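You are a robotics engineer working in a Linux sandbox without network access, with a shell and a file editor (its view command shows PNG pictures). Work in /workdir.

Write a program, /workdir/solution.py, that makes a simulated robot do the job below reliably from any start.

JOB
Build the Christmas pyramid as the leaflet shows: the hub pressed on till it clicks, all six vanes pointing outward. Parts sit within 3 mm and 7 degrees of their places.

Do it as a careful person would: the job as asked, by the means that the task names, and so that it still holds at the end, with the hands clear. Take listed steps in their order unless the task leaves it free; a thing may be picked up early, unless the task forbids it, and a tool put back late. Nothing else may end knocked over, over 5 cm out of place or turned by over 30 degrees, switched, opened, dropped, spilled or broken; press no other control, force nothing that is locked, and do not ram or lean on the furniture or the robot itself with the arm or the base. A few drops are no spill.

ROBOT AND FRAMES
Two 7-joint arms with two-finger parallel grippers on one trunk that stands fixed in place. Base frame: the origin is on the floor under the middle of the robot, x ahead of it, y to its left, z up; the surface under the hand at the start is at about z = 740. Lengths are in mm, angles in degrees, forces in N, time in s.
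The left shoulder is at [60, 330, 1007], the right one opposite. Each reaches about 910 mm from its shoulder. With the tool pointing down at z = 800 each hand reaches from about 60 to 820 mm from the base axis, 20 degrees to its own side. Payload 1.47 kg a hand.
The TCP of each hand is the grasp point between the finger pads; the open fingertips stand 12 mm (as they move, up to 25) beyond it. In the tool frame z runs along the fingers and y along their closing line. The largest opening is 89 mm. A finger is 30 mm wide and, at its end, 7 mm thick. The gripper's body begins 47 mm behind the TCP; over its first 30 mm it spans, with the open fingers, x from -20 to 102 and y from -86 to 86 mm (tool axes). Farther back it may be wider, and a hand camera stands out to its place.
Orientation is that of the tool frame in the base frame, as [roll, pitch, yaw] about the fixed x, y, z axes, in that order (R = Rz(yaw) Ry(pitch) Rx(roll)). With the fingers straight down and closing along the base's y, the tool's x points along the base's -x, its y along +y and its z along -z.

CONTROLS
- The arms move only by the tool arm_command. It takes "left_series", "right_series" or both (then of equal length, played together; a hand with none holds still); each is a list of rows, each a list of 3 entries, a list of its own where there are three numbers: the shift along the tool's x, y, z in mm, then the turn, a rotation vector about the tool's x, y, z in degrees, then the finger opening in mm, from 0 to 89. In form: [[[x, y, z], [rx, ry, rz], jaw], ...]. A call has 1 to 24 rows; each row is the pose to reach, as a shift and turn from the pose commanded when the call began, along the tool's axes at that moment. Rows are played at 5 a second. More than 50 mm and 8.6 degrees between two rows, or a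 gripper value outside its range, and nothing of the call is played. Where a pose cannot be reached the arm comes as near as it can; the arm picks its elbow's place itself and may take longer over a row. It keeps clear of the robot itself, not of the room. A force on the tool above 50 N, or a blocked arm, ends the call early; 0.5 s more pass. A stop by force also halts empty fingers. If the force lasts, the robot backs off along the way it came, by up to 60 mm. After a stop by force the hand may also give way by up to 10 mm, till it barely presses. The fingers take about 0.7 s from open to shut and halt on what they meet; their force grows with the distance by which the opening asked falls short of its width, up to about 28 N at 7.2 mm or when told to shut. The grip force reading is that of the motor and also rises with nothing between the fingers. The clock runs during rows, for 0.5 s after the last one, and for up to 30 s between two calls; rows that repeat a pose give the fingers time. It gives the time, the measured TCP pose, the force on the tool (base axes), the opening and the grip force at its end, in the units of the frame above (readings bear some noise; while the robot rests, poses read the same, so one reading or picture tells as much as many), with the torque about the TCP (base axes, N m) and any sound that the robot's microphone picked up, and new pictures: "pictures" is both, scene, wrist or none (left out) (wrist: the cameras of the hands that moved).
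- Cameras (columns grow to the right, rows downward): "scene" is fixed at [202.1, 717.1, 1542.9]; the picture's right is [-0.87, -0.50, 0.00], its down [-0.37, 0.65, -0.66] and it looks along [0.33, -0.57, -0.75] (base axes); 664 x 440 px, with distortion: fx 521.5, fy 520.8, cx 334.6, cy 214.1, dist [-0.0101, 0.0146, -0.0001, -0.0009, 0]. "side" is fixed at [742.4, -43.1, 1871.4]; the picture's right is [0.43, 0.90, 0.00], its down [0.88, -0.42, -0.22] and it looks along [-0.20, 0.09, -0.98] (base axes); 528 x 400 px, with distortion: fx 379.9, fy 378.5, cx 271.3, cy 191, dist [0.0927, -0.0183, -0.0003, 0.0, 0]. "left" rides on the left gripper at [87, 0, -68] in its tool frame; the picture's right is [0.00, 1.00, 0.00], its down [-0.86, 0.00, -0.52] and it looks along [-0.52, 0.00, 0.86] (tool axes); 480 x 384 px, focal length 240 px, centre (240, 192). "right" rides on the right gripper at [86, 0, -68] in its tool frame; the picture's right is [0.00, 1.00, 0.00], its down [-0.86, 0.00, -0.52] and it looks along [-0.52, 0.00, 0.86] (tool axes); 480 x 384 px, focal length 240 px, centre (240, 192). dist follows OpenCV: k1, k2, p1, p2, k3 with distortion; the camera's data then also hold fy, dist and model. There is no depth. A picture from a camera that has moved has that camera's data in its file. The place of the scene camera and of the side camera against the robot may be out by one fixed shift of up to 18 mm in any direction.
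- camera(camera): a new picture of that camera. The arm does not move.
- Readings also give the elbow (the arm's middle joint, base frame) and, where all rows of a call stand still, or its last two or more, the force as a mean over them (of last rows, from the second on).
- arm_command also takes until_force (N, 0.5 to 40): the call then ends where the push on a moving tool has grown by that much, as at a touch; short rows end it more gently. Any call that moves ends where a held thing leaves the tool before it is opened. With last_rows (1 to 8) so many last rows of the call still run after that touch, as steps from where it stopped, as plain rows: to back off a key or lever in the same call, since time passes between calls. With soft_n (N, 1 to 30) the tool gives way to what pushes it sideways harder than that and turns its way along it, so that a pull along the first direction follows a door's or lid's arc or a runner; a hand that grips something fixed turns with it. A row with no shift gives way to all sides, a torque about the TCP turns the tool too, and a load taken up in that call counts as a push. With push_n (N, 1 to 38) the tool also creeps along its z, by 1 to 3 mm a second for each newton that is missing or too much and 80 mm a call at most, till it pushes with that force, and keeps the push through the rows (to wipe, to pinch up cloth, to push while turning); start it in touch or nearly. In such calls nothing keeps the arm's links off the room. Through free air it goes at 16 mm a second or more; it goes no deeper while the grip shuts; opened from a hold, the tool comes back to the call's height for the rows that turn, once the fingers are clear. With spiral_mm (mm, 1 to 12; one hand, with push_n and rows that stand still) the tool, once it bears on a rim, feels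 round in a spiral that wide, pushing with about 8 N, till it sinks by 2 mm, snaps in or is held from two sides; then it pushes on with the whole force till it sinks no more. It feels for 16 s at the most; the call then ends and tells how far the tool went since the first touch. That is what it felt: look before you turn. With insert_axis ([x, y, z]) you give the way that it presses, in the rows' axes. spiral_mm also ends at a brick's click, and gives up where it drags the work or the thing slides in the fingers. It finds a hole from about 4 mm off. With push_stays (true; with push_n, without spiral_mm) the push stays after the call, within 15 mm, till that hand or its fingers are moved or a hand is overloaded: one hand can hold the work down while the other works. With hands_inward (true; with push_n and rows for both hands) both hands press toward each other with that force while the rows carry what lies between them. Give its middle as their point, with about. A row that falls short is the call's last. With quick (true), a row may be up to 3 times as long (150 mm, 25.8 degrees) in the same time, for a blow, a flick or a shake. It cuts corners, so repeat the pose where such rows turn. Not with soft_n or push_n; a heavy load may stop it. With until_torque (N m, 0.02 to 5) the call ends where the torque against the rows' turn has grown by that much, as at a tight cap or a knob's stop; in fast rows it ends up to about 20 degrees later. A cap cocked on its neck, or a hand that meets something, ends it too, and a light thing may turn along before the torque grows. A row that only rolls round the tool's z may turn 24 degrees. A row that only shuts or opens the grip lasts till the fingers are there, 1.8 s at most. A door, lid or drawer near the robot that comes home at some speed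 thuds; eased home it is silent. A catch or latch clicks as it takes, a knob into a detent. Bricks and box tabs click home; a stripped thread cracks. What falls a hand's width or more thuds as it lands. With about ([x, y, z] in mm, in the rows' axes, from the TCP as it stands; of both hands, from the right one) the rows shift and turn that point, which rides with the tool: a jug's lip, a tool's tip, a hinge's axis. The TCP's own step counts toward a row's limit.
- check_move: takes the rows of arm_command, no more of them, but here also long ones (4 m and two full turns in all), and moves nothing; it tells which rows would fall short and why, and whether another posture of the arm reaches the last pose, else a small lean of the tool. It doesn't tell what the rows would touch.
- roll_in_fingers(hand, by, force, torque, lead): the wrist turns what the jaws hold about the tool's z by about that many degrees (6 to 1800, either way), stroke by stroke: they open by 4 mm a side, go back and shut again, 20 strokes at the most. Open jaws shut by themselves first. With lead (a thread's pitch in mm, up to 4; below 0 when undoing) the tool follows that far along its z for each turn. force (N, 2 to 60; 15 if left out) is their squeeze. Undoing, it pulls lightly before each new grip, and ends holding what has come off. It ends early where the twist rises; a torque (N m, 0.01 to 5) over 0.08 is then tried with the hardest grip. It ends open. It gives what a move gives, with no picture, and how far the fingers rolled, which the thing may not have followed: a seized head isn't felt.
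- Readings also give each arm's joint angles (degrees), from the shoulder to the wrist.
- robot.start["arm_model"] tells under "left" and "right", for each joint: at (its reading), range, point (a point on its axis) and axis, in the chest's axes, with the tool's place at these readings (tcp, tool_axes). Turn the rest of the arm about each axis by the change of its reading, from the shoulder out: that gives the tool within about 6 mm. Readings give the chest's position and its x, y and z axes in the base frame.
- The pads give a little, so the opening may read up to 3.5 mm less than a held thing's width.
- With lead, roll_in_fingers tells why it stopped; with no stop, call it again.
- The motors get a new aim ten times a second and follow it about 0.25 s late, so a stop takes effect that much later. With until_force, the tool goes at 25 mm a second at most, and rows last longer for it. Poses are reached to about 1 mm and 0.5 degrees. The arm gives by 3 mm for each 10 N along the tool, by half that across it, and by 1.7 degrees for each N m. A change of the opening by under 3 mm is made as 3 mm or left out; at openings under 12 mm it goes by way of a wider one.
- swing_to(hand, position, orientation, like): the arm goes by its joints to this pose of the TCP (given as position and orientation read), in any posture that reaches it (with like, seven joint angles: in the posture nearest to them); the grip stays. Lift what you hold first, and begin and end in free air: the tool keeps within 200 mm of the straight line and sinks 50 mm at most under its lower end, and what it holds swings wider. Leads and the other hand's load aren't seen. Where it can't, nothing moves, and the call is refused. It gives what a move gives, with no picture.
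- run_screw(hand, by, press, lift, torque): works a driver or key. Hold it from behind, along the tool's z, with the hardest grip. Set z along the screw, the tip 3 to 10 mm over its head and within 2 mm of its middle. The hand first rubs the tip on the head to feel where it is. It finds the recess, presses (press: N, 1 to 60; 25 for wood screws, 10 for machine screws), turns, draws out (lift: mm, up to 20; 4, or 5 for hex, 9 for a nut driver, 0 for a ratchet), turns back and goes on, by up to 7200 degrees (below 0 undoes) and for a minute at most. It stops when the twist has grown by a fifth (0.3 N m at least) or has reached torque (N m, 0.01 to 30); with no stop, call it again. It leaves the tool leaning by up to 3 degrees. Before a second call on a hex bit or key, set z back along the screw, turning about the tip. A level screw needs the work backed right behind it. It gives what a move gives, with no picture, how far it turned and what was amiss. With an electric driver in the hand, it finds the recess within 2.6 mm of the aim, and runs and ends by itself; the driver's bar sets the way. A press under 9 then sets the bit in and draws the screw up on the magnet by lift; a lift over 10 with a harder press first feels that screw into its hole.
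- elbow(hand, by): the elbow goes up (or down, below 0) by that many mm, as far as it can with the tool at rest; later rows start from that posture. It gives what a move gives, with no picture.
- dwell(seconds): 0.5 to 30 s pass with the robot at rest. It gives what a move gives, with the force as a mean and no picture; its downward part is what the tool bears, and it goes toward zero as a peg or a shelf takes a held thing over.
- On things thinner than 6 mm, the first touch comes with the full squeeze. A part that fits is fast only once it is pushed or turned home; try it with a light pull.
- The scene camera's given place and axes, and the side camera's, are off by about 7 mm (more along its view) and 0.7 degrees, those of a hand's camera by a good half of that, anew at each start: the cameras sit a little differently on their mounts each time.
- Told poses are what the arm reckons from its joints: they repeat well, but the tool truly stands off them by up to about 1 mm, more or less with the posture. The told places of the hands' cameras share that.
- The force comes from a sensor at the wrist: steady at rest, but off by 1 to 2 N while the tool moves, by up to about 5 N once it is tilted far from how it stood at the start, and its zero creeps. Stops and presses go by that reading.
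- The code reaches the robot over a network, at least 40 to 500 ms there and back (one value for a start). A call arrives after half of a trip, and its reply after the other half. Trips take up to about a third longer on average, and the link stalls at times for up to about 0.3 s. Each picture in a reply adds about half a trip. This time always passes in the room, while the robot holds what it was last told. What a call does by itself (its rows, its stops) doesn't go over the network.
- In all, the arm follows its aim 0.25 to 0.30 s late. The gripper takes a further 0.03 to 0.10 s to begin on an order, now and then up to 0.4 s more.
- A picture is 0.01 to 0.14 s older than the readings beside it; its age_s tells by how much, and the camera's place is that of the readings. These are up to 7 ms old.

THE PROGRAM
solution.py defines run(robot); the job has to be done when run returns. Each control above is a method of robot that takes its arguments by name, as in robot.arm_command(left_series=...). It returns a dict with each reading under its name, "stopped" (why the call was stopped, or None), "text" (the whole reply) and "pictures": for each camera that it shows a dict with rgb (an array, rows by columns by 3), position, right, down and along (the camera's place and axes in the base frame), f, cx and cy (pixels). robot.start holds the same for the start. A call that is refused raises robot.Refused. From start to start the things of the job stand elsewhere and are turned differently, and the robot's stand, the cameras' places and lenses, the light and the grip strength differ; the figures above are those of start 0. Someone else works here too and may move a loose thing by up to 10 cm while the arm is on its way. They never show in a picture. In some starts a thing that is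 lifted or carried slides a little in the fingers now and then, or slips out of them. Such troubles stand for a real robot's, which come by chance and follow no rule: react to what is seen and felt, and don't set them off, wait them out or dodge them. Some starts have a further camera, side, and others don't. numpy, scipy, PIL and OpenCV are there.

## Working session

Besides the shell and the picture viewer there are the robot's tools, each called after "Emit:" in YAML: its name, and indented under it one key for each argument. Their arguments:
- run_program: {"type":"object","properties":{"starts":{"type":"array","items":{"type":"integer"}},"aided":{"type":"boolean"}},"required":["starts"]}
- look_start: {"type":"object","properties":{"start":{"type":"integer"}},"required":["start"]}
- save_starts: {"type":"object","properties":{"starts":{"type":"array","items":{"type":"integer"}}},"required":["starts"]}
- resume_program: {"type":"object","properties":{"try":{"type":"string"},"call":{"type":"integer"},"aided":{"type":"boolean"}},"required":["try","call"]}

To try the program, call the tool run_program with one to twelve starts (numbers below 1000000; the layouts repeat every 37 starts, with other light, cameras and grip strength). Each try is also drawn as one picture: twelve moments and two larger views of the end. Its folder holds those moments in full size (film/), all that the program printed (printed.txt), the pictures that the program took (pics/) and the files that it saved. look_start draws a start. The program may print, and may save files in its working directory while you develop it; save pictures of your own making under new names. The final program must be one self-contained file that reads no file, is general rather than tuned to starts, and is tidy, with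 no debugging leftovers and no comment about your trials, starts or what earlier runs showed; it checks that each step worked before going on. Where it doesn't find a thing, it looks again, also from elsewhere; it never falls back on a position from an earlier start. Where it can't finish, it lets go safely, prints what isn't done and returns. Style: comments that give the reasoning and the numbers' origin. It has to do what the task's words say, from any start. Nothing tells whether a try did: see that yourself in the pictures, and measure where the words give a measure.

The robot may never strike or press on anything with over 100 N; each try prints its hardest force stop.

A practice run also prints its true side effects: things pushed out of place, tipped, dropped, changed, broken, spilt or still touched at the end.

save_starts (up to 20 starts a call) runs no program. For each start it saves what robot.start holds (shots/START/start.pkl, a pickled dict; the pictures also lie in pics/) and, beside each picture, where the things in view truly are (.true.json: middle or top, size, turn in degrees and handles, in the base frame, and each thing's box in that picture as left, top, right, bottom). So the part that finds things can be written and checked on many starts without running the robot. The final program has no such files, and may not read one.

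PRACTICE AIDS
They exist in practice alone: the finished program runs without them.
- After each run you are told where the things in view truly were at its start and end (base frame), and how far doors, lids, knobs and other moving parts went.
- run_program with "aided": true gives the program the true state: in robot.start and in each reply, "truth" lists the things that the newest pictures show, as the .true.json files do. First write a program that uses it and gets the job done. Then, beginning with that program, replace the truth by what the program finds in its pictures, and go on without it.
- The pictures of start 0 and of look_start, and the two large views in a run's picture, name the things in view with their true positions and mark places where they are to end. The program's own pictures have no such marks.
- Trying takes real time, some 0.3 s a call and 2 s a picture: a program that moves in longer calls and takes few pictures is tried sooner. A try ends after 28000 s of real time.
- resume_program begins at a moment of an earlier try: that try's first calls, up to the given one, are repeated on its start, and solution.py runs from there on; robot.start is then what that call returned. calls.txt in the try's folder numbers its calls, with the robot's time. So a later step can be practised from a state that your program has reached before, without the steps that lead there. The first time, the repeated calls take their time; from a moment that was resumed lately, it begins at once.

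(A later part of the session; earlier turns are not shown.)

Emit:
run_program:
  starts: [227,228,229,230,231,232,233,234,235,236,238,239]

```text
start 227: the program ran to its end; ended at 1473 s after 1089 calls; force stops 0; side effects: none; picture: runs/039_start227/film.png
truly, at the start (base frame, mm): pyramid base middle [627.0, -30.0, 760.0], turned -21.0 degrees; platter spindle middle [582.0, 393.0, 833.0], turned 81.0 degrees; little fir middle [477.0, 379.0, 770.0], turned 152.0 degrees; little fir middle [816.0, 230.0, 770.0], turned -2.0 degrees; little fir middle [623.0, 270.0, 780.0], turned -90.0 degrees; turned post middle [623.0, 210.0, 822.0], turned -90.0 degrees; turned post middle [623.0, 150.0, 822.0], turned -90.0 degrees; red bridge bar middle [438.0, 13.0, 748.0], turned -95.0 degrees; red candle middle [513.0, 270.0, 781.0], turned -90.0 degrees; red candle middle [513.0, 210.0, 781.0], turned -90.0 degrees; red candle middle [513.0, 150.0, 781.0], turned -90.0 degrees; red candle middle [568.0, 270.0, 781.0], turned -90.0 degrees; wooden vane middle [579.0, -192.0, 749.0], turned -10.0 degrees; wooden vane middle [753.0, -262.0, 760.0], turned -175.0 degrees; wooden vane middle [479.0, -345.0, 749.0], turned -132.0 degrees; wooden vane middle [577.0, -321.0, 760.0], turned 29.0 degrees
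truly, at the end (base frame, mm): pyramid base middle [627.0, -30.0, 760.0], turned -21.0 degrees; platter spindle middle [627.0, -29.0, 839.0], turned 39.0 degrees; little fir middle [647.0, -55.0, 801.0], turned -148.0 degrees; little fir middle [594.0, -35.0, 801.0], turned -10.0 degrees; little fir middle [638.0, 1.0, 801.0], turned -132.0 degrees; turned post middle [558.0, -4.0, 824.0], turned -114.0 degrees; turned post middle [696.0, -56.0, 824.0], turned -95.0 degrees; red bridge bar middle [627.0, -30.0, 892.0], turned -21.0 degrees; red candle middle [544.0, -67.0, 802.0], turned 147.0 degrees; red candle middle [590.0, 53.0, 802.0], turned 122.0 degrees; red candle middle [664.0, -112.0, 802.0], turned -113.0 degrees; red candle middle [710.0, 7.0, 802.0], turned 24.0 degrees; wooden vane middle [615.0, 31.0, 956.0], turned 102.0 degrees; wooden vane middle [639.0, -89.0, 956.0], turned -78.0 degrees; wooden vane middle [581.0, -70.0, 956.0], turned -138.0 degrees; wooden vane middle [672.0, 11.0, 956.0], turned 42.0 degrees
Trying again: the spindle is not where it was.
The pyramid is built.

start 228: the program ran to its end; ended at 1690 s after 1085 calls; force stops 0; side effects: none; picture: runs/039_start228/film.png
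truly, at the start (base frame, mm): pyramid base middle [654.0, -28.0, 760.0], turned -86.0 degrees; platter spindle middle [586.0, 436.0, 833.0], turned 56.0 degrees; little fir middle [458.0, 54.0, 770.0], turned 22.0 degrees; little fir middle [383.0, 260.0, 751.0], turned -85.0 degrees; little fir middle [385.0, 154.0, 770.0], turned 178.0 degrees; turned post middle [573.0, 260.0, 822.0], turned -90.0 degrees; turned post middle [573.0, 200.0, 822.0], turned -90.0 degrees; red bridge bar middle [413.0, -97.0, 748.0], turned -69.0 degrees; red candle middle [463.0, 320.0, 781.0], turned -90.0 degrees; red candle middle [463.0, 260.0, 781.0], turned -90.0 degrees; red candle middle [463.0, 200.0, 781.0], turned -90.0 degrees; red candle middle [518.0, 320.0, 781.0], turned -90.0 degrees; wooden vane middle [553.0, -207.0, 768.0], turned -90.0 degrees; wooden vane middle [618.0, -207.0, 768.0], turned -90.0 degrees; wooden vane middle [683.0, -207.0, 768.0], turned -90.0 degrees; wooden vane middle [484.0, -308.0, 749.0], turned -97.0 degrees
truly, at the end (base frame, mm): pyramid base middle [654.0, -28.0, 760.0], turned -86.0 degrees; platter spindle middle [654.0, -28.0, 839.0], turned 95.0 degrees; little fir middle [687.0, -25.0, 801.0], turned 93.0 degrees; little fir middle [635.0, -1.0, 801.0], turned 25.0 degrees; little fir middle [640.0, -57.0, 801.0], turned 38.0 degrees; turned post middle [659.0, -102.0, 824.0], turned 129.0 degrees; turned post middle [649.0, 46.0, 824.0], turned -105.0 degrees; red bridge bar middle [654.0, -28.0, 892.0], turned -86.0 degrees; red candle middle [714.0, 40.0, 802.0], turned -76.0 degrees; red candle middle [586.0, 32.0, 802.0], turned 169.0 degrees; red candle middle [722.0, -87.0, 802.0], turned 11.0 degrees; red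 candle middle [595.0, -96.0, 802.0], turned 92.0 degrees; wooden vane middle [708.0, -55.0, 956.0], turned -27.0 degrees; wooden vane middle [705.0, 6.0, 956.0], turned 33.0 degrees; wooden vane middle [657.0, -89.0, 956.0], turned -87.0 degrees; wooden vane middle [599.0, 0.0, 956.0], turned 153.0 degrees
Trying again: the spindle is not where it was.
The pyramid is built.

start 229: the program ran to its end; ended at 1610 s after 1054 calls; force stops 0; side effects: none; picture: runs/039_start229/film.png
truly, at the start (base frame, mm): pyramid base middle [602.0, 112.0, 760.0], turned -86.0 degrees; platter spindle middle [687.0, 509.0, 833.0], turned -122.0 degrees; little fir middle [422.0, 470.0, 770.0], turned 168.0 degrees; little fir middle [605.0, 261.0, 770.0], turned -75.0 degrees; little fir middle [755.0, 202.0, 770.0], turned -31.0 degrees; turned post middle [637.0, 394.0, 822.0], turned -91.0 degrees; turned post middle [636.0, 334.0, 822.0], turned -91.0 degrees; red bridge bar middle [396.0, 333.0, 748.0], turned 102.0 degrees; red candle middle [527.0, 455.0, 781.0], turned -91.0 degrees; red candle middle [527.0, 395.0, 781.0], turned -91.0 degrees; red candle middle [526.0, 335.0, 781.0], turned -91.0 degrees; red candle middle [582.0, 454.0, 781.0], turned -91.0 degrees; wooden vane middle [840.0, -202.0, 749.0], turned 112.0 degrees; wooden vane middle [461.0, 184.0, 749.0], turned -63.0 degrees; wooden vane middle [527.0, -59.0, 759.0], turned -157.0 degrees; wooden vane middle [421.0, -152.0, 749.0], turned 148.0 degrees
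truly, at the end (base frame, mm): pyramid base middle [602.0, 112.0, 760.0], turned -86.0 degrees; platter spindle middle [603.0, 112.0, 839.0], turned -150.0 degrees; little fir middle [586.0, 141.0, 801.0], turned -97.0 degrees; little fir middle [635.0, 112.0, 801.0], turned 36.0 degrees; little fir middle [586.0, 84.0, 801.0], turned -45.0 degrees; turned post middle [607.0, 39.0, 824.0], turned -119.0 degrees; turned post middle [598.0, 186.0, 824.0], turned -132.0 degrees; red bridge bar middle [603.0, 112.0, 892.0], turned 94.0 degrees; red candle middle [543.0, 45.0, 802.0], turned 97.0 degrees; red candle middle [535.0, 172.0, 802.0], turned -169.0 degrees; red candle middle [670.0, 52.0, 802.0], turned 60.0 degrees; red candle middle [662.0, 180.0, 802.0], turned -110.0 degrees; wooden vane middle [547.0, 87.0, 956.0], turned -156.0 degrees; wooden vane middle [554.0, 148.0, 956.0], turned 144.0 degrees; wooden vane middle [653.0, 76.0, 956.0], turned -36.0 degrees; wooden vane middle [610.0, 173.0, 956.0], turned 84.0 degrees
The pyramid is built.

start 230: the program ran to its end; ended at 1587 s after 1103 calls; force stops 0; side effects: none; picture: runs/039_start230/film.png
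truly, at the start (base frame, mm): pyramid base middle [622.0, 41.0, 760.0], turned -79.0 degrees; platter spindle middle [794.0, 314.0, 833.0], turned -156.0 degrees; little fir middle [619.0, 420.0, 770.0], turned 90.0 degrees; little fir middle [809.0, 191.0, 770.0], turned -124.0 degrees; little fir middle [623.0, 378.0, 770.0], turned 121.0 degrees; turned post middle [623.0, 260.0, 822.0], turned -90.0 degrees; turned post middle [623.0, 200.0, 822.0], turned -90.0 degrees; red bridge bar middle [440.0, 166.0, 748.0], turned -91.0 degrees; red candle middle [513.0, 320.0, 781.0], turned -90.0 degrees; red candle middle [513.0, 260.0, 781.0], turned -90.0 degrees; red candle middle [513.0, 200.0, 781.0], turned -90.0 degrees; red candle middle [568.0, 320.0, 781.0], turned -90.0 degrees; wooden vane middle [467.0, -273.0, 749.0], turned 13.0 degrees; wooden vane middle [799.0, 72.0, 749.0], turned -67.0 degrees; wooden vane middle [799.0, -103.0, 749.0], turned -60.0 degrees; wooden vane middle [492.0, -393.0, 749.0], turned 149.0 degrees
truly, at the end (base frame, mm): pyramid base middle [622.0, 41.0, 760.0], turned -79.0 degrees; platter spindle middle [622.0, 40.0, 839.0], turned -138.0 degrees; little fir middle [654.0, 47.0, 801.0], turned 68.0 degrees; little fir middle [612.0, 9.0, 801.0], turned -75.0 degrees; little fir middle [600.0, 65.0, 801.0], turned -63.0 degrees; turned post middle [608.0, 113.0, 824.0], turned -101.0 degrees; turned post middle [637.0, -32.0, 824.0], turned -112.0 degrees; red bridge bar middle [622.0, 41.0, 892.0], turned -79.0 degrees; red candle middle [547.0, 91.0, 802.0], turned 174.0 degrees; red candle middle [572.0, -35.0, 802.0], turned 119.0 degrees; red candle middle [698.0, -9.0, 802.0], turned 35.0 degrees; red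 candle middle [672.0, 116.0, 802.0], turned 88.0 degrees; wooden vane middle [609.0, 100.0, 956.0], turned 102.0 degrees; wooden vane middle [563.0, 59.0, 956.0], turned 162.0 degrees; wooden vane middle [680.0, 21.0, 956.0], turned -18.0 degrees; wooden vane middle [634.0, -20.0, 956.0], turned -78.0 degrees
The pyramid is built.

start 231: the program ran to its end; ended at 1602 s after 1087 calls; force stops 0; side effects: none; picture: runs/039_start231/film.png
truly, at the start (base frame, mm): pyramid base middle [485.0, 157.0, 760.0], turned -7.0 degrees; platter spindle middle [583.0, 531.0, 833.0], turned -68.0 degrees; little fir middle [352.0, 454.0, 770.0], turned -156.0 degrees; little fir middle [352.0, 346.0, 770.0], turned -116.0 degrees; little fir middle [654.0, 212.0, 770.0], turned -59.0 degrees; turned post middle [546.0, 410.0, 822.0], turned -81.0 degrees; turned post middle [556.0, 351.0, 822.0], turned -81.0 degrees; red bridge bar middle [330.0, 128.0, 748.0], turned 79.0 degrees; red candle middle [428.0, 452.0, 781.0], turned -81.0 degrees; red candle middle [438.0, 392.0, 781.0], turned -81.0 degrees; red candle middle [447.0, 333.0, 781.0], turned -81.0 degrees; red candle middle [482.0, 460.0, 781.0], turned -81.0 degrees; wooden vane middle [690.0, 100.0, 749.0], turned 85.0 degrees; wooden vane middle [379.0, -215.0, 749.0], turned 149.0 degrees; wooden vane middle [479.0, -97.0, 760.0], turned -33.0 degrees; wooden vane middle [434.0, -298.0, 749.0], turned 76.0 degrees
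truly, at the end (base frame, mm): pyramid base middle [485.0, 157.0, 760.0], turned -7.0 degrees; platter spindle middle [485.0, 157.0, 839.0], turned -68.0 degrees; little fir middle [489.0, 189.0, 801.0], turned -95.0 degrees; little fir middle [454.0, 145.0, 801.0], turned -140.0 degrees; little fir middle [511.0, 136.0, 801.0], turned -25.0 degrees; turned post middle [412.0, 165.0, 824.0], turned -93.0 degrees; turned post middle [559.0, 148.0, 824.0], turned -105.0 degrees; red bridge bar middle [485.0, 157.0, 892.0], turned -6.0 degrees; red candle middle [414.0, 101.0, 802.0], turned 166.0 degrees; red candle middle [428.0, 227.0, 802.0], turned -10.0 degrees; red candle middle [541.0, 86.0, 802.0], turned -169.0 degrees; red candle middle [555.0, 213.0, 802.0], turned -102.0 degrees; wooden vane middle [463.0, 214.0, 956.0], turned 111.0 degrees; wooden vane middle [523.0, 205.0, 956.0], turned 51.0 degrees; wooden vane middle [545.0, 148.0, 956.0], turned -9.0 degrees; wooden vane middle [424.0, 166.0, 956.0], turned 171.0 degrees
Trying again: the vane could not be brought to a seat as it was held.
The pyramid is built.

start 232: the program ran to its end; ended at 1888 s after 1098 calls; force stops 0; side effects: none; picture: runs/039_start232/film.png
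truly, at the start (base frame, mm): pyramid base middle [560.0, 43.0, 760.0], turned 89.0 degrees; platter spindle middle [595.0, 427.0, 833.0], turned 113.0 degrees; little fir middle [408.0, 417.0, 770.0], turned 95.0 degrees; little fir middle [357.0, 142.0, 770.0], turned -138.0 degrees; little fir middle [719.0, 164.0, 770.0], turned -123.0 degrees; turned post middle [527.0, 284.0, 822.0], turned -88.0 degrees; turned post middle [529.0, 224.0, 822.0], turned -88.0 degrees; red bridge bar middle [409.0, -4.0, 748.0], turned -107.0 degrees; red candle middle [415.0, 340.0, 781.0], turned -88.0 degrees; red candle middle [417.0, 280.0, 781.0], turned -88.0 degrees; red candle middle [419.0, 220.0, 781.0], turned -88.0 degrees; red candle middle [470.0, 342.0, 781.0], turned -88.0 degrees; wooden vane middle [477.0, -229.0, 760.0], turned -37.0 degrees; wooden vane middle [814.0, -355.0, 749.0], turned -23.0 degrees; wooden vane middle [697.0, 33.0, 749.0], turned 104.0 degrees; wooden vane middle [362.0, -281.0, 749.0], turned -58.0 degrees
truly, at the end (base frame, mm): pyramid base middle [561.0, 43.0, 760.0], turned 89.0 degrees; platter spindle middle [561.0, 43.0, 839.0], turned 89.0 degrees; little fir middle [543.0, 15.0, 801.0], turned -66.0 degrees; little fir middle [545.0, 72.0, 801.0], turned 139.0 degrees; little fir middle [593.0, 43.0, 801.0], turned 43.0 degrees; turned post middle [560.0, -31.0, 824.0], turned -132.0 degrees; turned post middle [561.0, 117.0, 824.0], turned -111.0 degrees; red bridge bar middle [561.0, 43.0, 892.0], turned -91.0 degrees; red candle middle [496.0, -20.0, 802.0], turned 142.0 degrees; red candle middle [497.0, 107.0, 802.0], turned 121.0 degrees; red candle middle [624.0, -21.0, 802.0], turned -80.0 degrees; red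 candle middle [625.0, 107.0, 802.0], turned -35.0 degrees; wooden vane middle [612.0, 10.0, 956.0], turned -32.0 degrees; wooden vane middle [563.0, 104.0, 956.0], turned 88.0 degrees; wooden vane middle [506.0, 15.0, 956.0], turned -152.0 degrees; wooden vane middle [508.0, 76.0, 956.0], turned 148.0 degrees
Trying again: the left arm was stopped on its way: stopped (left hand): the held thing left the tool; the commanded pose is now the measured one.
The pyramid is built.

start 233: the program ran to its end; ended at 1341 s after 1021 calls; force stops 0; side effects: none; picture: runs/039_start233/film.png
truly, at the start (base frame, mm): pyramid base middle [530.0, 46.0, 760.0], turned -90.0 degrees; platter spindle middle [579.0, 449.0, 833.0], turned -36.0 degrees; little fir middle [396.0, 185.0, 770.0], turned 3.0 degrees; little fir middle [307.0, 379.0, 770.0], turned -14.0 degrees; little fir middle [279.0, 299.0, 751.0], turned -95.0 degrees; turned post middle [485.0, 335.0, 822.0], turned -98.0 degrees; turned post middle [477.0, 276.0, 822.0], turned -98.0 degrees; red bridge bar middle [329.0, 10.0, 748.0], turned 80.0 degrees; red candle middle [384.0, 409.0, 781.0], turned -98.0 degrees; red candle middle [376.0, 350.0, 781.0], turned -98.0 degrees; red candle middle [368.0, 290.0, 781.0], turned -98.0 degrees; red candle middle [439.0, 402.0, 781.0], turned -98.0 degrees; wooden vane middle [428.0, -109.0, 759.0], turned 36.0 degrees; wooden vane middle [605.0, 192.0, 749.0], turned 4.0 degrees; wooden vane middle [618.0, -95.0, 749.0], turned -30.0 degrees; wooden vane middle [353.0, -340.0, 749.0], turned -54.0 degrees
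truly, at the end (base frame, mm): pyramid base middle [530.0, 46.0, 760.0], turned -90.0 degrees; platter spindle middle [530.0, 46.0, 839.0], turned -29.0 degrees; little fir middle [563.0, 46.0, 801.0], turned -49.0 degrees; little fir middle [514.0, 17.0, 801.0], turned -126.0 degrees; little fir middle [513.0, 74.0, 801.0], turned 44.0 degrees; turned post middle [530.0, 119.0, 824.0], turned -102.0 degrees; turned post middle [530.0, -28.0, 824.0], turned -94.0 degrees; red bridge bar middle [530.0, 45.0, 892.0], turned 91.0 degrees; red candle middle [466.0, -18.0, 802.0], turned 126.0 degrees; red candle middle [466.0, 110.0, 802.0], turned 145.0 degrees; red candle middle [594.0, -18.0, 802.0], turned 75.0 degrees; red candle middle [593.0, 110.0, 802.0], turned -109.0 degrees; wooden vane middle [582.0, 78.0, 956.0], turned 33.0 degrees; wooden vane middle [479.0, 12.0, 956.0], turned -147.0 degrees; wooden vane middle [476.0, 73.0, 956.0], turned 153.0 degrees; wooden vane middle [533.0, -16.0, 956.0], turned -87.0 degrees
The pyramid is built.

start 234: the program ran to its end; ended at 1924 s after 1085 calls; force stops 0; side effects: none; picture: runs/039_start234/film.png
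truly, at the start (base frame, mm): pyramid base middle [552.0, 125.0, 760.0], turned 3.0 degrees; platter spindle middle [660.0, 360.0, 838.0], turned -90.0 degrees; little fir middle [610.0, 502.0, 770.0], turned 36.0 degrees; little fir middle [705.0, 68.0, 770.0], turned -91.0 degrees; little fir middle [589.0, 247.0, 770.0], turned 91.0 degrees; turned post middle [573.0, 360.0, 822.0], turned -90.0 degrees; turned post middle [573.0, 300.0, 822.0], turned -90.0 degrees; red bridge bar middle [418.0, 157.0, 748.0], turned -93.0 degrees; red candle middle [463.0, 420.0, 781.0], turned -90.0 degrees; red candle middle [463.0, 360.0, 781.0], turned -90.0 degrees; red candle middle [463.0, 300.0, 781.0], turned -90.0 degrees; red candle middle [518.0, 420.0, 781.0], turned -90.0 degrees; wooden vane middle [847.0, -178.0, 749.0], turned -103.0 degrees; wooden vane middle [595.0, -19.0, 749.0], turned -46.0 degrees; wooden vane middle [711.0, -53.0, 760.0], turned -166.0 degrees; wooden vane middle [553.0, -237.0, 768.0], turned -90.0 degrees
truly, at the end (base frame, mm): pyramid base middle [552.0, 125.0, 760.0], turned 3.0 degrees; platter spindle middle [552.0, 125.0, 839.0], turned -119.0 degrees; little fir middle [523.0, 141.0, 801.0], turned -45.0 degrees; little fir middle [553.0, 93.0, 801.0], turned -34.0 degrees; little fir middle [580.0, 142.0, 801.0], turned 175.0 degrees; turned post middle [478.0, 122.0, 824.0], turned -119.0 degrees; turned post middle [626.0, 129.0, 824.0], turned -100.0 degrees; red bridge bar middle [553.0, 125.0, 892.0], turned 3.0 degrees; red candle middle [491.0, 58.0, 802.0], turned 171.0 degrees; red candle middle [485.0, 186.0, 802.0], turned -5.0 degrees; red candle middle [613.0, 192.0, 802.0], turned -30.0 degrees; red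 candle middle [619.0, 64.0, 802.0], turned 159.0 degrees; wooden vane middle [520.0, 177.0, 956.0], turned 122.0 degrees; wooden vane middle [491.0, 122.0, 956.0], turned -178.0 degrees; wooden vane middle [524.0, 70.0, 956.0], turned -118.0 degrees; wooden vane middle [613.0, 127.0, 956.0], turned 2.0 degrees
Trying again: the bar could not be brought to a seat as it was held.
The pyramid is built.

start 235: the program ran to its end; ended at 1903 s after 1246 calls; force stops 0; side effects: none; picture: runs/039_start235/film.png
truly, at the start (base frame, mm): pyramid base middle [565.0, -132.0, 760.0], turned -87.0 degrees; platter spindle middle [528.0, 302.0, 833.0], turned -100.0 degrees; little fir middle [466.0, 34.0, 770.0], turned -52.0 degrees; little fir middle [336.0, 67.0, 770.0], turned -13.0 degrees; little fir middle [569.0, 21.0, 770.0], turned -137.0 degrees; turned post middle [523.0, 160.0, 822.0], turned -90.0 degrees; turned post middle [523.0, 100.0, 822.0], turned -90.0 degrees; red bridge bar middle [391.0, -65.0, 748.0], turned -87.0 degrees; red candle middle [413.0, 220.0, 781.0], turned -90.0 degrees; red candle middle [413.0, 160.0, 781.0], turned -90.0 degrees; red candle middle [413.0, 100.0, 781.0], turned -90.0 degrees; red candle middle [468.0, 220.0, 781.0], turned -90.0 degrees; wooden vane middle [450.0, -378.0, 749.0], turned -87.0 degrees; wooden vane middle [699.0, -334.0, 750.0], turned 84.0 degrees; wooden vane middle [551.0, -518.0, 760.0], turned 72.0 degrees; wooden vane middle [593.0, -295.0, 760.0], turned -121.0 degrees
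truly, at the end (base frame, mm): pyramid base middle [565.0, -132.0, 760.0], turned -87.0 degrees; platter spindle middle [565.0, -132.0, 839.0], turned 92.0 degrees; little fir middle [547.0, -104.0, 801.0], turned -144.0 degrees; little fir middle [549.0, -161.0, 801.0], turned -172.0 degrees; little fir middle [598.0, -131.0, 801.0], turned -152.0 degrees; turned post middle [561.0, -58.0, 824.0], turned -119.0 degrees; turned post middle [569.0, -206.0, 824.0], turned -144.0 degrees; red bridge bar middle [565.0, -132.0, 892.0], turned -87.0 degrees; red candle middle [504.0, -199.0, 802.0], turned 154.0 degrees; red candle middle [626.0, -65.0, 802.0], turned 176.0 degrees; red candle middle [632.0, -193.0, 802.0], turned -176.0 degrees; red candle middle [498.0, -72.0, 802.0], turned 146.0 degrees; wooden vane middle [515.0, -96.0, 956.0], turned 144.0 degrees; wooden vane middle [559.0, -193.0, 956.0], turned -96.0 degrees; wooden vane middle [621.0, -107.0, 956.0], turned 24.0 degrees; wooden vane middle [614.0, -168.0, 956.0], turned -36.0 degrees
Trying again: something is no longer where it was.
Trying again: the left arm was stopped on its way: stopped (left hand): the held thing left the tool; the commanded pose is now the measured one.
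The pyramid is built.

start 236: the program ran to its end; ended at 1566 s after 1038 calls; force stops 0; side effects: none; picture: runs/039_start236/film.png
truly, at the start (base frame, mm): pyramid base middle [531.0, 39.0, 760.0], turned -89.0 degrees; platter spindle middle [623.0, 230.0, 833.0], turned 176.0 degrees; little fir middle [696.0, 36.0, 770.0], turned -138.0 degrees; little fir middle [522.0, 193.0, 770.0], turned -124.0 degrees; little fir middle [735.0, 217.0, 770.0], turned 36.0 degrees; turned post middle [539.0, 326.0, 822.0], turned -90.0 degrees; turned post middle [539.0, 266.0, 822.0], turned -90.0 degrees; red bridge bar middle [328.0, 98.0, 748.0], turned 95.0 degrees; red candle middle [429.0, 386.0, 781.0], turned -90.0 degrees; red candle middle [429.0, 326.0, 781.0], turned -90.0 degrees; red candle middle [429.0, 266.0, 781.0], turned -90.0 degrees; red candle middle [484.0, 386.0, 781.0], turned -90.0 degrees; wooden vane middle [690.0, -294.0, 750.0], turned 61.0 degrees; wooden vane middle [384.0, 71.0, 749.0], turned 76.0 degrees; wooden vane middle [678.0, -114.0, 760.0], turned 151.0 degrees; wooden vane middle [389.0, -245.0, 749.0], turned 165.0 degrees
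truly, at the end (base frame, mm): pyramid base middle [531.0, 39.0, 760.0], turned -89.0 degrees; platter spindle middle [531.0, 39.0, 839.0], turned -149.0 degrees; little fir middle [514.0, 68.0, 801.0], turned -168.0 degrees; little fir middle [564.0, 40.0, 801.0], turned -42.0 degrees; little fir middle [515.0, 11.0, 801.0], turned 5.0 degrees; turned post middle [530.0, 113.0, 824.0], turned -90.0 degrees; turned post middle [532.0, -35.0, 824.0], turned -116.0 degrees; red bridge bar middle [531.0, 40.0, 892.0], turned 91.0 degrees; red candle middle [468.0, -25.0, 802.0], turned 139.0 degrees; red candle middle [594.0, 104.0, 802.0], turned -111.0 degrees; red candle middle [596.0, -24.0, 802.0], turned -61.0 degrees; red candle middle [466.0, 102.0, 802.0], turned -158.0 degrees; wooden vane middle [533.0, 101.0, 956.0], turned 88.0 degrees; wooden vane middle [479.0, 72.0, 956.0], turned 148.0 degrees; wooden vane middle [583.0, 7.0, 956.0], turned -32.0 degrees; wooden vane middle [529.0, -22.0, 956.0], turned -92.0 degrees
The pyramid is built.

start 238: the program ran to its end; ended at 1583 s after 1163 calls; force stops 0; side effects: none; picture: runs/039_start238/film.png
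truly, at the start (base frame, mm): pyramid base middle [648.0, -58.0, 760.0], turned -86.0 degrees; platter spindle middle [670.0, 369.0, 833.0], turned 133.0 degrees; little fir middle [520.0, 54.0, 751.0], turned -177.0 degrees; little fir middle [553.0, 394.0, 770.0], turned 114.0 degrees; little fir middle [688.0, 79.0, 770.0], turned -86.0 degrees; turned post middle [619.0, 199.0, 822.0], turned -89.0 degrees; turned post middle [621.0, 139.0, 822.0], turned -89.0 degrees; red bridge bar middle [461.0, -3.0, 748.0], turned -83.0 degrees; red candle middle [508.0, 257.0, 781.0], turned -89.0 degrees; red candle middle [509.0, 197.0, 781.0], turned -89.0 degrees; red candle middle [511.0, 137.0, 781.0], turned -89.0 degrees; red candle middle [563.0, 258.0, 781.0], turned -89.0 degrees; wooden vane middle [635.0, -216.0, 749.0], turned -37.0 degrees; wooden vane middle [485.0, -367.0, 749.0], turned 162.0 degrees; wooden vane middle [810.0, 39.0, 749.0], turned 89.0 degrees; wooden vane middle [581.0, -504.0, 759.0], turned 110.0 degrees
truly, at the end (base frame, mm): pyramid base middle [648.0, -58.0, 760.0], turned -86.0 degrees; platter spindle middle [649.0, -58.0, 839.0], turned -30.0 degrees; little fir middle [632.0, -30.0, 801.0], turned -83.0 degrees; little fir middle [633.0, -86.0, 801.0], turned -115.0 degrees; little fir middle [682.0, -58.0, 801.0], turned -16.0 degrees; turned post middle [643.0, 16.0, 824.0], turned -57.0 degrees; turned post middle [654.0, -132.0, 824.0], turned -127.0 degrees; red bridge bar middle [649.0, -58.0, 892.0], turned -86.0 degrees; red candle middle [707.0, 11.0, 802.0], turned -81.0 degrees; red candle middle [580.0, 1.0, 802.0], turned -151.0 degrees; red candle middle [717.0, -117.0, 802.0], turned 141.0 degrees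; red candle middle [590.0, -127.0, 802.0], turned 86.0 degrees; wooden vane middle [597.0, -89.0, 956.0], turned -149.0 degrees; wooden vane middle [702.0, -26.0, 956.0], turned 31.0 degrees; wooden vane middle [651.0, -119.0, 956.0], turned -89.0 degrees; wooden vane middle [703.0, -87.0, 956.0], turned -29.0 degrees
The pyramid is built.

start 239: the program ran to its end; ended at 1513 s after 953 calls; force stops 0; side effects: none; picture: runs/039_start239/film.png
truly, at the start (base frame, mm): pyramid base middle [639.0, -103.0, 760.0], turned -92.0 degrees; platter spindle middle [774.0, 213.0, 833.0], turned 117.0 degrees; little fir middle [641.0, 364.0, 770.0], turned 114.0 degrees; little fir middle [702.0, 336.0, 770.0], turned 15.0 degrees; little fir middle [785.0, 63.0, 770.0], turned 15.0 degrees; turned post middle [619.0, 166.0, 822.0], turned -91.0 degrees; turned post middle [617.0, 106.0, 822.0], turned -91.0 degrees; red bridge bar middle [442.0, -68.0, 748.0], turned -109.0 degrees; red candle middle [510.0, 228.0, 781.0], turned -91.0 degrees; red candle middle [509.0, 168.0, 781.0], turned -91.0 degrees; red candle middle [507.0, 108.0, 781.0], turned -91.0 degrees; red candle middle [565.0, 227.0, 781.0], turned -91.0 degrees; wooden vane middle [625.0, -353.0, 768.0], turned -86.0 degrees; wooden vane middle [690.0, -349.0, 768.0], turned -86.0 degrees; wooden vane middle [815.0, -452.0, 749.0], turned -107.0 degrees; wooden vane middle [557.0, -488.0, 749.0], turned -94.0 degrees
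truly, at the end (base frame, mm): pyramid base middle [639.0, -103.0, 760.0], turned -92.0 degrees; platter spindle middle [774.0, 213.0, 833.0], turned 117.0 degrees; little fir middle [641.0, 364.0, 770.0], turned 114.0 degrees; little fir middle [702.0, 336.0, 770.0], turned 15.0 degrees; little fir middle [785.0, 63.0, 770.0], turned 15.0 degrees; turned post middle [619.0, 166.0, 822.0], turned -91.0 degrees; turned post middle [617.0, 106.0, 822.0], turned -91.0 degrees; red bridge bar middle [442.0, -68.0, 748.0], turned -109.0 degrees; red candle middle [510.0, 228.0, 781.0], turned -91.0 degrees; red candle middle [509.0, 168.0, 781.0], turned -91.0 degrees; red candle middle [507.0, 108.0, 781.0], turned -91.0 degrees; red candle middle [565.0, 227.0, 781.0], turned -91.0 degrees; wooden vane middle [625.0, -353.0, 768.0], turned -86.0 degrees; wooden vane middle [690.0, -349.0, 768.0], turned -86.0 degrees; wooden vane middle [815.0, -452.0, 749.0], turned -107.0 degrees; wooden vane middle [557.0, -488.0, 749.0], turned -94.0 degrees
Trying again: the base is not to be found.
Trying again: the base is not to be found.
Trying again: the base is not to be found.
Trying again: the base is not to be found.
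Trying again: the base is not to be found.
Trying again: the base is not to be found.
Trying again: the base is not to be found.
Trying again: the base is not to be found.
Trying again: the base is not to be found.
Trying again: the base is not to be found.
Trying again: the base is not to be found.
Trying again: the base is not to be found.
Trying again: the base is not to be found.
Trying again: the base is not to be found.
Trying again: the base is not to be found.
Trying again: the base is not to be found.
Trying again: the base is not to be found.
Trying again: the base is not to be found.
Trying again: the base is not to be found.
Trying again: the base is not to be found.
Trying again: the base is not to be found.
Trying again: the base is not to be found.
Trying again: the base is not to be found.
Trying again: the base is not to be found.
Trying again: the base is not to be found.
Trying again: the base is not to be found.
Trying again: the base is not to be found.
Trying again: the base is not to be found.
Trying again: the base is not to be found.
Trying again: the base is not to be found.
Trying again: the base is not to be found.
Trying again: the base is not to be found.
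Trying again: the base is not to be found.
Trying again: the base is not to be found.
Trying again: the base is not to be found.
Trying again: the base is not to be found.
Trying again: the base is not to be found.
Trying again: the base is not to be found.
Trying again: the base is not to be found.
Trying again: the base is not to be found.
Trying again: the base is not to be found.
Trying again: the base is not to be found.
Trying again: the base is not to be found.
Trying again: the base is not to be found.
Not done: spindle, fir, post, bar, candle, hub, vane
```

```bash
cd /workdir; cp solution.py /tmp/final_039_tested.py; ls runs/039_start239 runs/039_start239/pics | head -30; cat src/p3b_search.py | sed -n 1,293p
```

```text
runs/039_start239:
calls.txt
film
film.png
pics
printed.txt
solution.py

runs/039_start239/pics:
000_left.json
000_left.png
000_right.json
000_right.png
000_scene.json
000_scene.png
000_side.json
000_side.png
002_left.json
002_left.png
003_right.json
003_right.png
005_left.json
005_left.png
006_right.json
006_right.png
008_left.json
008_left.png
010_right.json
010_right.png
019_left.json

# ---------------------------------------------------------------------------------------------
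# Finding things
# ---------------------------------------------------------------------------------------------

# The colour by which each part is sought, and the turns about its own z that leave it the same.
MAIN_COLOUR = {'spindle': WHITE, 'hub': WOOD, 'bar': RED, 'post': WOOD, 'candle': RED, 'fir': GREEN, 'vane': WOOD}
PERIOD = {'base': 180, 'cup': 0, 'spindle': 120, 'hub': 60, 'bar': 180, 'post': 0, 'candle': 0, 'fir': 0, 'vane': 360}


def screens_of(things, *without):
    return [(thing.shape, thing.at) for thing in things if thing not in without]


def evidence(view, colour, things=()):
    """+1 where the colour shows, -1 where it doesn't, 0 where something known accounts for the pixel."""
    known = [piece for thing in things for piece, own in zip(thing.pieces(), thing.shape.colours)
             if thing.kind not in SLABS or own in (colour, WHITE, BRASS)]
    out = view.colour(colour) / np.float32(127.5) - 1
    out[view.screened | view.mask(known, 3)] = 0
    return out


def from_above(views, maps, grid):
    """The mean of the views' maps at a level grid of points, drawn toward 0 where few views tell."""
    total, weight = np.zeros((2, *grid.shape[:2]), np.float32)
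    for view, image in zip(views, maps):
        uv, depth = view.project(grid)
        seen = sample(image, uv, cv2.BORDER_CONSTANT) * (depth > 50)
        total += seen
        weight += np.abs(seen)
    return total / (weight + 0.7)


def level_grid(bounds, step, z):
    (x0, y0), (x1, y1) = bounds
    return np.stack(np.broadcast_arrays(*np.ix_(np.arange(x0, x1, step), np.arange(y0, y1, step)), z), -1)


def find_table(views):
    """The corners (near right, far left) of the green table top, as far as the views show it."""
    grid = level_grid(((100, -1000), (1500, 1000)), 8, TABLE)
    green = from_above(views, [evidence(view, CLOTH) for view in views], grid) > 0.3
    green = grid[ndimage.binary_opening(green, np.ones((5, 5)))][:, :2]
    return np.array([green.min(0), green.max(0)]) if len(green) > 500 else None


def find_slab(kind, views, things, table):
    """Finds one of the large flat things: its colours within its outline, and not around it."""
    shape, step = SHAPES[kind], 4
    grid = level_grid(table + [[-20], [20]], step, TABLE + (5 if kind == 'leaflet' else BOARD_TOP))
    pieces = {colour: np.flatnonzero(shape.colours == colour)[-4:] for colour in set(shape.colours)}
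    plans = {colour: from_above(views, [evidence(view, colour, things) for view in views], grid) for colour in pieces}
    size = step * int(norm(shape.points[:, :2]).max() / step + 5)
    square = level_grid(((-size, -size), (size + 1, size + 1)), step, 0.0)
    kernels = {}
    for colour, chosen in pieces.items():
        gap = np.min([shape.gaps(square.reshape(-1, 3) + shape.centres[k, 2] * Z)[:, k] for k in chosen], 0)
        front = square[..., 0].ravel() < (40 if kind == 'leaflet' else np.inf)  # behind the leaflet all is white
        inside, around = front & (gap < 0), front & (gap > 3) & (gap < 16)
        kernels[colour] = (inside / inside.sum() - around / around.sum()).reshape(square.shape[:2]) / 2 / len(pieces)
    best = (0.35, None)
    for yaw in (range(-45, 46, 3) if kind == 'leaflet' else range(0, 180, 3)):
        spin = cv2.getRotationMatrix2D((size / step, size / step), yaw, 1)
        score = sum(cv2.filter2D(plans[colour], -1, cv2.warpAffine(kernel, spin, kernel.shape), borderType=cv2.BORDER_CONSTANT)
                    for colour, kernel in kernels.items())
        if score.max() > best[0]:
            best = (score.max(), pose((*grid.reshape(-1, 3)[score.argmax(), :2], TABLE)) @ turn(yaw * Z))
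    if best[1] is None:
        return None
    # The base is nearly square, so only its edges and holes tell which way it is turned.
    bodies = [fit(views, [Body(shape, best[1] @ turn(yaw * Z), (8, 8, 0.5, 0.1, 0.1, 3))], screens_of(things),
                  reaches=(10, 6, 3, 2), slack=0.5, spacing=6)[0] for yaw in ((0, 90) if kind == 'base' else (0,))]
    best = max(bodies, key=merit)
    return Thing(kind, flat_on_table(best.at), views) if merit(best) > 0.4 else None


def flat_on_table(at):
    return pose((*at[:2, 3], TABLE)) @ turn(azimuth(at[:3, 0]) * Z)


@lru_cache(maxsize=None)
def patches(kind):
    """Even samples of the part's surface in its main colour, with normals as long as their share of it."""
    shape, random = SHAPES[kind], np.random.default_rng(0)
    hulls = [hull for hull, colour in zip(shape.hulls, shape.colours) if colour == MAIN_COLOUR[kind]]
    corners = np.vstack([hull.points[hull.simplices] for hull in hulls])
    normals = np.vstack([hull.equations[:, :3] for hull in hulls])
    areas = norm(np.cross(corners[:, 1] - corners[:, 0], corners[:, 2] - corners[:, 0]))
    chosen = random.choice(len(areas), 3000, p=areas / areas.sum())
    points = (corners[chosen] * random.dirichlet((1, 1, 1), len(chosen))[..., None]).sum(1)
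    outside = shape.gaps(points + 0.3 * normals[chosen]).min(1) > 0
    points, normals = points[outside], normals[chosen][outside]
    keep, far = [0], np.inf
    while len(keep) < 110:
        far = np.minimum(far, norm(points - points[keep[-1]]) + 4 * norm(normals - normals[keep[-1]]))
        keep.append(far.argmax())
    return points[keep], normals[keep] * 4 / len(keep)


def lying(kind):
    """How a part is turned when it lies on its side, as follows from its outline."""
    if kind == 'vane':
        return [turn(-7 * Y) @ turn(roll * X) for roll in (-86, 94)]
    return [turn({'fir': 95, 'spindle': 107}.get(kind, 90) * X)]


@lru_cache(maxsize=None)
def attitudes(kind):
    """Orientations to try for a part: upright ones, lying ones, and random ones for all the rest."""
    yaws = [turn(yaw * Z) for yaw in range(0, 360, 8)]
    return (np.array(yaws[:1 if PERIOD[kind] < 180 else None])[:, :3, :3],
            np.array([yaw @ rest for yaw in yaws for rest in lying(kind)])[:, :3, :3],
            Rotation.random(2000 if kind == 'vane' else 200, random_state=0).as_matrix())


def cover(kind, axes, places, views, maps):
    """For many poses, how much of the part's colour the part would cover, less the rest that it would."""
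    points, normals = patches(kind)
    turned = axes.transpose(0, 2, 1)
    world = points @ turned + places[:, None]
    score = 0
    for view, image in zip(views, maps):
        facing = np.maximum((unit(view.eye - world[:, 0])[:, None] @ axes)[:, 0] @ normals.T, 0)
        score = score + (facing * sample(image, view.project(world)[0], cv2.BORDER_CONSTANT)).sum(1)
    sunk = TABLE - 3 - world[..., 2].min(1)
    return score / len(views) - 0.03 * np.maximum(sunk, 0)


def best_views(views, point, count):
    """The views that show a point largest, from directions that differ."""
    shown = []
    for view in views:
        uv, depth = view.project(point)
        if depth > 50 and view.shows(uv, 10) and not view.screened[int(uv[1]), int(uv[0])]:
            shown.append(view)
    chosen = []
    while shown and len(chosen) < count:
        chosen.append(min(shown, key=lambda view: norm(view.eye - point) * (
            1 + sum(ramp(angle(view.eye - point, other.eye - point), 30, 0) for other in chosen))))
        shown.remove(chosen[-1])
    return chosen


def guesses_at(kind, point, views, maps):
    """A few unlike poses in which the part would best cover the patch of its colour at a point.

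    The best poses are shaken at random by ever less, and each keeps the best of its variants.
    """
    random, points = np.random.default_rng(0), patches(kind)[0]
    middle, found = points.mean(0), []
    length = np.linalg.svd(points - middle, full_matrices=False)[2][0]
    anchors = middle + np.outer((-1, 0, 1), length) * np.std(points @ length)
    for axes, free, wanted in zip(attitudes(kind), (Z, Z, np.ones(3)), (1, 2, 4 if kind == 'vane' else 1)):
        axes, places = np.tile(axes, (3, 1, 1)), np.vstack([point - axes @ anchor for anchor in anchors])
        scores = cover(kind, axes, places, views, maps)
        for keep, size in ((25, 8), (15, 6), (10, 4), (6, 2.5), (5, 1.5)):
            order = np.argsort(-scores)[:keep * wanted]
            jitter = random.normal(size=(2, len(order), 16, 3)) * size * (np.arange(16) > 0)[:, None]
            centres = np.repeat(places[order] + axes[order] @ middle, 16, 0) + jitter[0].reshape(-1, 3)
            axes = Rotation.from_rotvec(jitter[1].reshape(-1, 3) * free, degrees=True).as_matrix() @ np.repeat(axes[order], 16, 0)
            places = centres - axes @ middle
            scores = cover(kind, axes, places, views, maps)
            order = scores.reshape(-1, 16).argmax(1) + 16 * np.arange(len(order))
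            axes, places, scores = axes[order], places[order], scores[order]
        wanted += len(found)
        for k in np.argsort(-scores):
            at = pose(places[k], axes[k])
            if len(found) < wanted and all(differ(kind, at, other) > 7 for _, other in found):
                found.append((scores[k], at))
    best = max(score for score, _ in found)
    return [at for score, at in found if score >= best - 0.5 * abs(best)]


def tipped_at(point):
    """A spindle with its platter at a point, resting on pin and rim; their sizes make it lean by 25 degrees."""
    leans = [turn(25 * heading(a)) for a in range(0, 360, 24)]
    return [pose((*(point - apply(lean, PLATTER_TOP * Z))[:2], TABLE + 3)) @ lean for lean in leans]


def between_shadows(views, things, bounds, z):
    """Poses for a post that lies on wood of its own colour, where it shows only as a stripe between two shadows."""
    grid, square, maps = level_grid(bounds, 2, z), level_grid(((-60, -60), (61, 61)), 2, 0.0), []
    for view in views:
        grey, unknown = np.log(view.rgb.sum(-1) + 1), evidence(view, WOOD, things) != 0
        maps.append(np.clip(10 * (grey - cv2.GaussianBlur(grey, (0, 0), 8)), -1, 1) * unknown)
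    plan, yaws, scores, guesses = from_above(views, maps, grid), range(0, 180, 5), [], []
    for yaw in yaws:
        along, across = np.abs(square @ heading(yaw)) < 55, np.abs(square @ heading(yaw + 90))
        stripe, shadows = along & (across < 6), along & (across > 9) & (across < 15)  # the shaft's radius is 9 mm
        scores.append(cv2.filter2D(plan, -1, stripe / stripe.sum() - shadows / shadows.sum(), borderType=cv2.BORDER_CONSTANT))
    scores = np.array(scores)
    for _ in range(12):
        k, i, j = np.unravel_index(scores.argmax(), scores.shape)
        guesses.append(pose(grid[i, j]) @ turn(yaws[k] * Z) @ turn(90 * Y) @ pose(-SHAPES['post'].middle))
        scores[:, norm(grid - grid[i, j]) < 8] = 0
    return guesses


def differ(kind, a, b):
    """How far the part's ends are apart in two poses, its likeness under turns left aside."""
    marks = {'vane': ((0, 0, 0), (0, 0, 48), (75, 0, 28))}.get(kind, np.outer((0, SHAPES[kind].points[:, 2].max()), Z))
    if kind == 'bar':
        marks = np.array([(90, 0, 8), (-90, 0, 8)])
        return min(norm(apply(a, marks) - apply(b, marks[::way])).max() for way in (1, -1))
    return norm(apply(a, marks) - apply(b, marks)).max()


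def look_alikes(kind, at):
    """The poses that may be mistaken for this one: end over end, or turned by part of a period."""
    shape = SHAPES[kind]
    if kind == 'vane':
        return [at @ turn(180 * X, BLADE[:3, 3])]
    if kind in ('spindle', 'hub'):
        return [at @ turn(yaw * Z) for yaw in range(15, PERIOD[kind], 15)]
    if kind == 'bar':
        return [at @ turn(90 * X, shape.middle)]
    return [at @ turn(180 * X, shape.middle)] if at[2, 2] < 0.9 else []


def upright(at, about):
    return turn_onto(at[:3, 2], Z, apply(at, about)) @ at


def best_fit(kind, guesses, views, screens):
    """Fits each guess to the edges, then the best one's look-alikes, and returns the best body."""
    shape = SHAPES[kind]

    def fitted(at, reaches):
        # The bar is alike on both faces, and none of the others can stand on its head.
        if at[2, 2] < (0 if kind == 'bar' else -0.9):
            at = at @ turn(180 * X, shape.middle)
        standing = angle(at[:3, 2], Z) < 7
        tilt = 1.0 if standing else 8
        body = Body(shape, upright(at, shape.middle) if standing else at, (4, 4, 4, tilt, tilt, 10 if PERIOD[kind] else 0.1))
        return fit(views, [body], screens, reaches, slack=0.4, spacing=3)[0]

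    best = max((fitted(at, (6, 4, 2)) for at in guesses), key=merit)
    if best.support > 0.35:
        best = max((fitted(at, (5, 3, 2)) for at in [best.at, *look_alikes(kind, best.at)]), key=merit)
    return best


def merit(body):
    """How well a fitted body matches the pictures: its outline's share on edges, less for a short outline.

    Some of a true outline always lacks contrast, and some of a false one meets other things' edges.
    So a fit counts as sure from about 0.7, as believable from 0.5, and as worthless under 0.35.
    """
    return body.support * body.length / (body.length + 30)


def overlap(kind, at, thing):
    """The share of a part's surface that lies on or in another thing."""
    return (thing.shape.gaps(apply(inv(thing.at) @ at, patches(kind)[0])).min(1) < 1.5).mean()


def plausible(kind, at, things):
    """Whether a part in this pose is not within another thing, and either low down or resting on something."""
    points = apply(at, np.vstack([SHAPES[kind].points, patches(kind)[0]]))
    rests = (points[:, 2].min() < TABLE + 2 * BOARD_TOP
             or any(thing.shape.gaps(apply(inv(thing.at), points)).min() < 8 for thing in things))
    return rests and all(overlap(kind, at, thing) < 0.35 for thing in things if thing.kind not in SLABS)


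def find_parts(kind, count, views, things, bounds, top=TABLE + 60):
    """Finds up to `count` more parts of a kind within bounds, starting from patches of their colour."""
    found, colour = [], MAIN_COLOUR[kind]
    maps = {view: evidence(view, colour, things) for view in views}
    grids = np.array([level_grid(bounds, 4, z) for z in np.arange(TABLE + 6, top, 8)])
    grown = [cv2.dilate(image, np.ones((3, 3))) for image in maps.values()]
    solid = ramp(np.array([from_above(views, grown, grid) for grid in grids]), 0.2, 0.6)
    size = {'spindle': 20, 'hub': 16}.get(kind, 7)
    peaks = ndimage.gaussian_filter(solid, (0.7, size / 4, size / 4), mode='constant')
    for _ in range(count + 8):
        if len(found) == count or peaks.max() < 0.1:
            break
        point = grids.reshape(-1, 3)[peaks.argmax()]
        peaks[norm(grids - point) < 2.5 * size] = 0
        near = best_views(views, point, 4)
        if not near:
            continue
        guesses = guesses_at(kind, point, near, [maps[view] for view in near]) + (tipped_at(point) if kind == 'spindle' else [])
        body = best_fit(kind, guesses, near, screens_of(things + found))
        covered = cover(kind, body.at[None, :3, :3], body.at[None, :3, 3], near, [maps[view] for view in near])[0]
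        # A bright ground bleeds into the rim of a small part, so good edges may make up for some colour.
        if merit(body) + 0.5 * min(covered - 0.05, 0) > 0.55 and plausible(kind, body.at, things + found):
            found.append(Thing(kind, body.at, near))
            for view, image in maps.items():
                image[view.mask(found[-1].pieces(), 2)] = 0
            nearby = norm(grids - found[-1].middle) < found[-1].shape.radius + 40
            peaks[nearby] *= found[-1].shape.gaps(apply(inv(body.at), grids[nearby] * (1, 1, 0) + point * Z)).min(1) > 12
    return found
```

View /workdir/runs/039_start239/film.png

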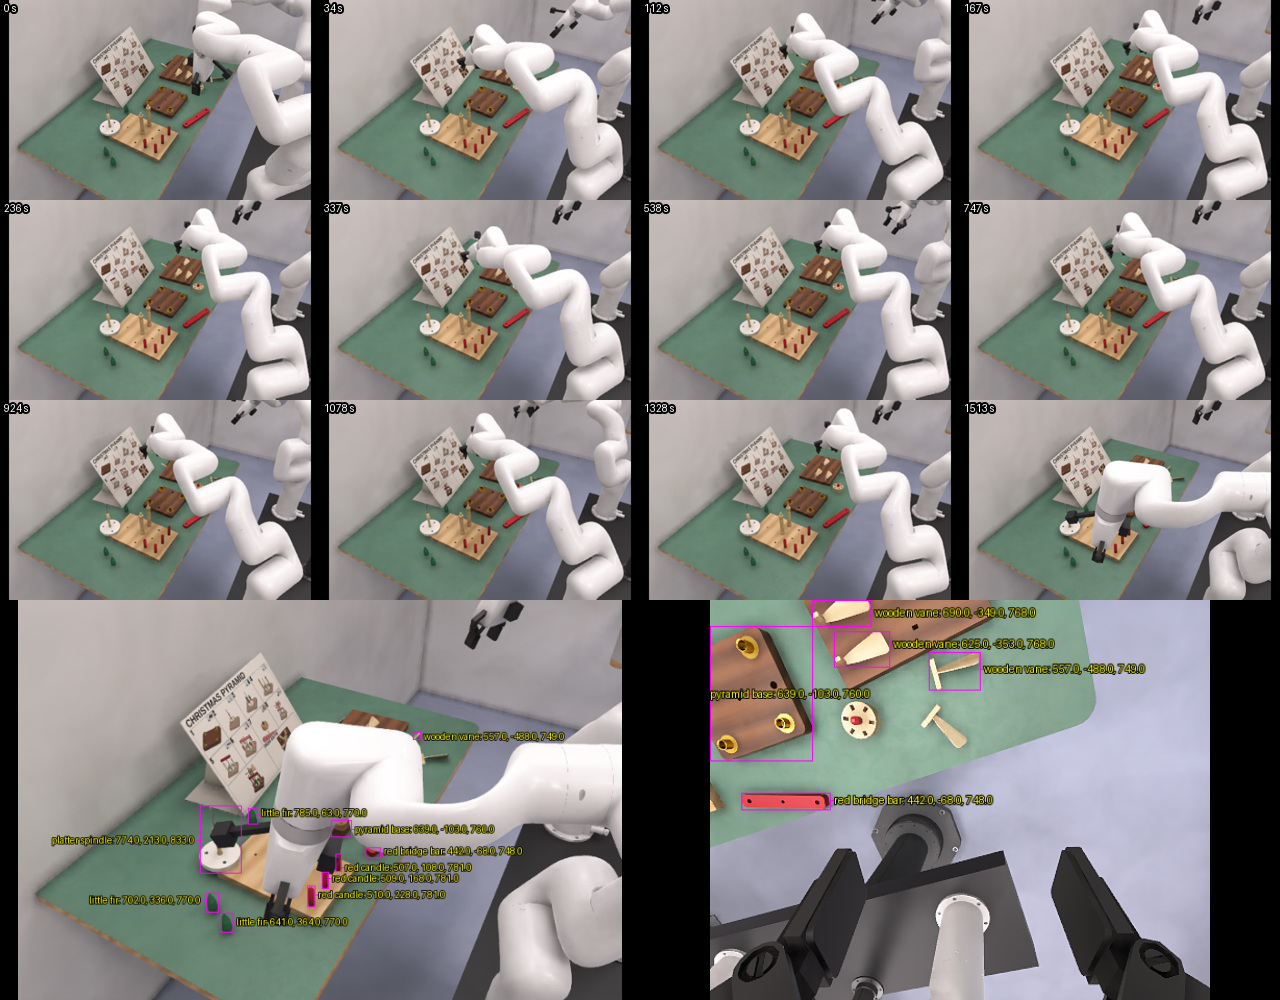

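```bash
cd /workdir; echo "PATIENCE = 3" > /tmp/short.py; ./mk.sh /tmp/short.py; grep -n "def " src/p6_stock.py; sed -n '/def first_look/,/def search/p' src/p6_stock.py | head -150
```

```text
12:    def __init__(self, kind, host, place, depth, yaw=0.0):
27:def yaw_between(a, b):
33:def turned_like(kind, goal, at):
39:def coloured(kind, at, views, things=()):
44:def square_round(point, half):
48:def beyond(shift, play):
53:def within(point, bounds):
57:def eyes_round(target, distances, elevations, step=20):
62:def off_square(eyes, target, other_eye):
70:    def __init__(self, robot):
74:    def all_of(self, kind):
77:    def built(self, kind):
80:    def loose(self, kind):
83:    def missing(self, kind):
86:    def host(self, seat):
89:    def seat_pose(self, seat):
92:    def free_seats(self, kind):
96:    def undone(self):
99:    def due(self):
102:    def riders(self, host):
107:    def pinned(self, thing):
111:    def sits(self, kind, at, seat):
118:    def install(self, part, seat):
127:    def carry(self, thing, at):
132:    def update(self, thing, at):
149:    def forget(self, thing):
155:    def body_of(thing, doubt=1.0):
170:    def __init__(self, robot):
175:    def calibrate(self):
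190:    def fit_mounts(self, views, things, reaches):
202:    def look_or_clear(self, arm, *where, **wishes):
209:    def survey(self, shift=0.0):
225:    def look_round(self, target, count, distances, elevations, sights=None):
238:    def fly_high(self):
243:    def sought(self):
246:    def first_look(self):
262:    def search(self):
283:    def take_stock(self, views, bounds, top=TABLE + 60):
291:    def refind_base(self, views):
294:            def fitted(at):
306:    def refind_rotor(self, views):
320:    def refit(self, parts, views):
322:        def fitted(at):
327:        def worth(body):
344:    def find_slabs(self, views):
352:    def find_seated(self, views):
365:    def shows(kind, body, views, others, least=0.5):
369:    def gone(self, thing, views):
378:    def review(self, views, bounds, sure=True):
394:    def find_missing(self, views, bounds, top=TABLE + 60):
412:    def find_creeping(self, views, bounds):
419:    def find_posts_on_board(self, views):
434:    def find_post_lying_on_board(self, views):
    def first_look(self):
        """Finds the table, the large things on it, and then the parts."""
        self.fly_high()
        views = self.calibrate()
        self.table = find_table(views)
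        if self.table is None:
            raise Mishap('the table is not to be seen')
        self.wall = self.table[1, 0] - 150  # the leaflet's upper edge is some 100 mm from the wall
        views += self.survey()
        self.table = find_table(views)
        self.find_slabs(views)
        self.fit_mounts(views, [thing for thing in self.things if thing.kind != 'leaflet'], (6, 4, 3, 2, 2))
        self.find_missing(views, self.table)
        if self.sought() and not any(thing.creeps for thing in self.things):
            self.search()

    def search(self):
```

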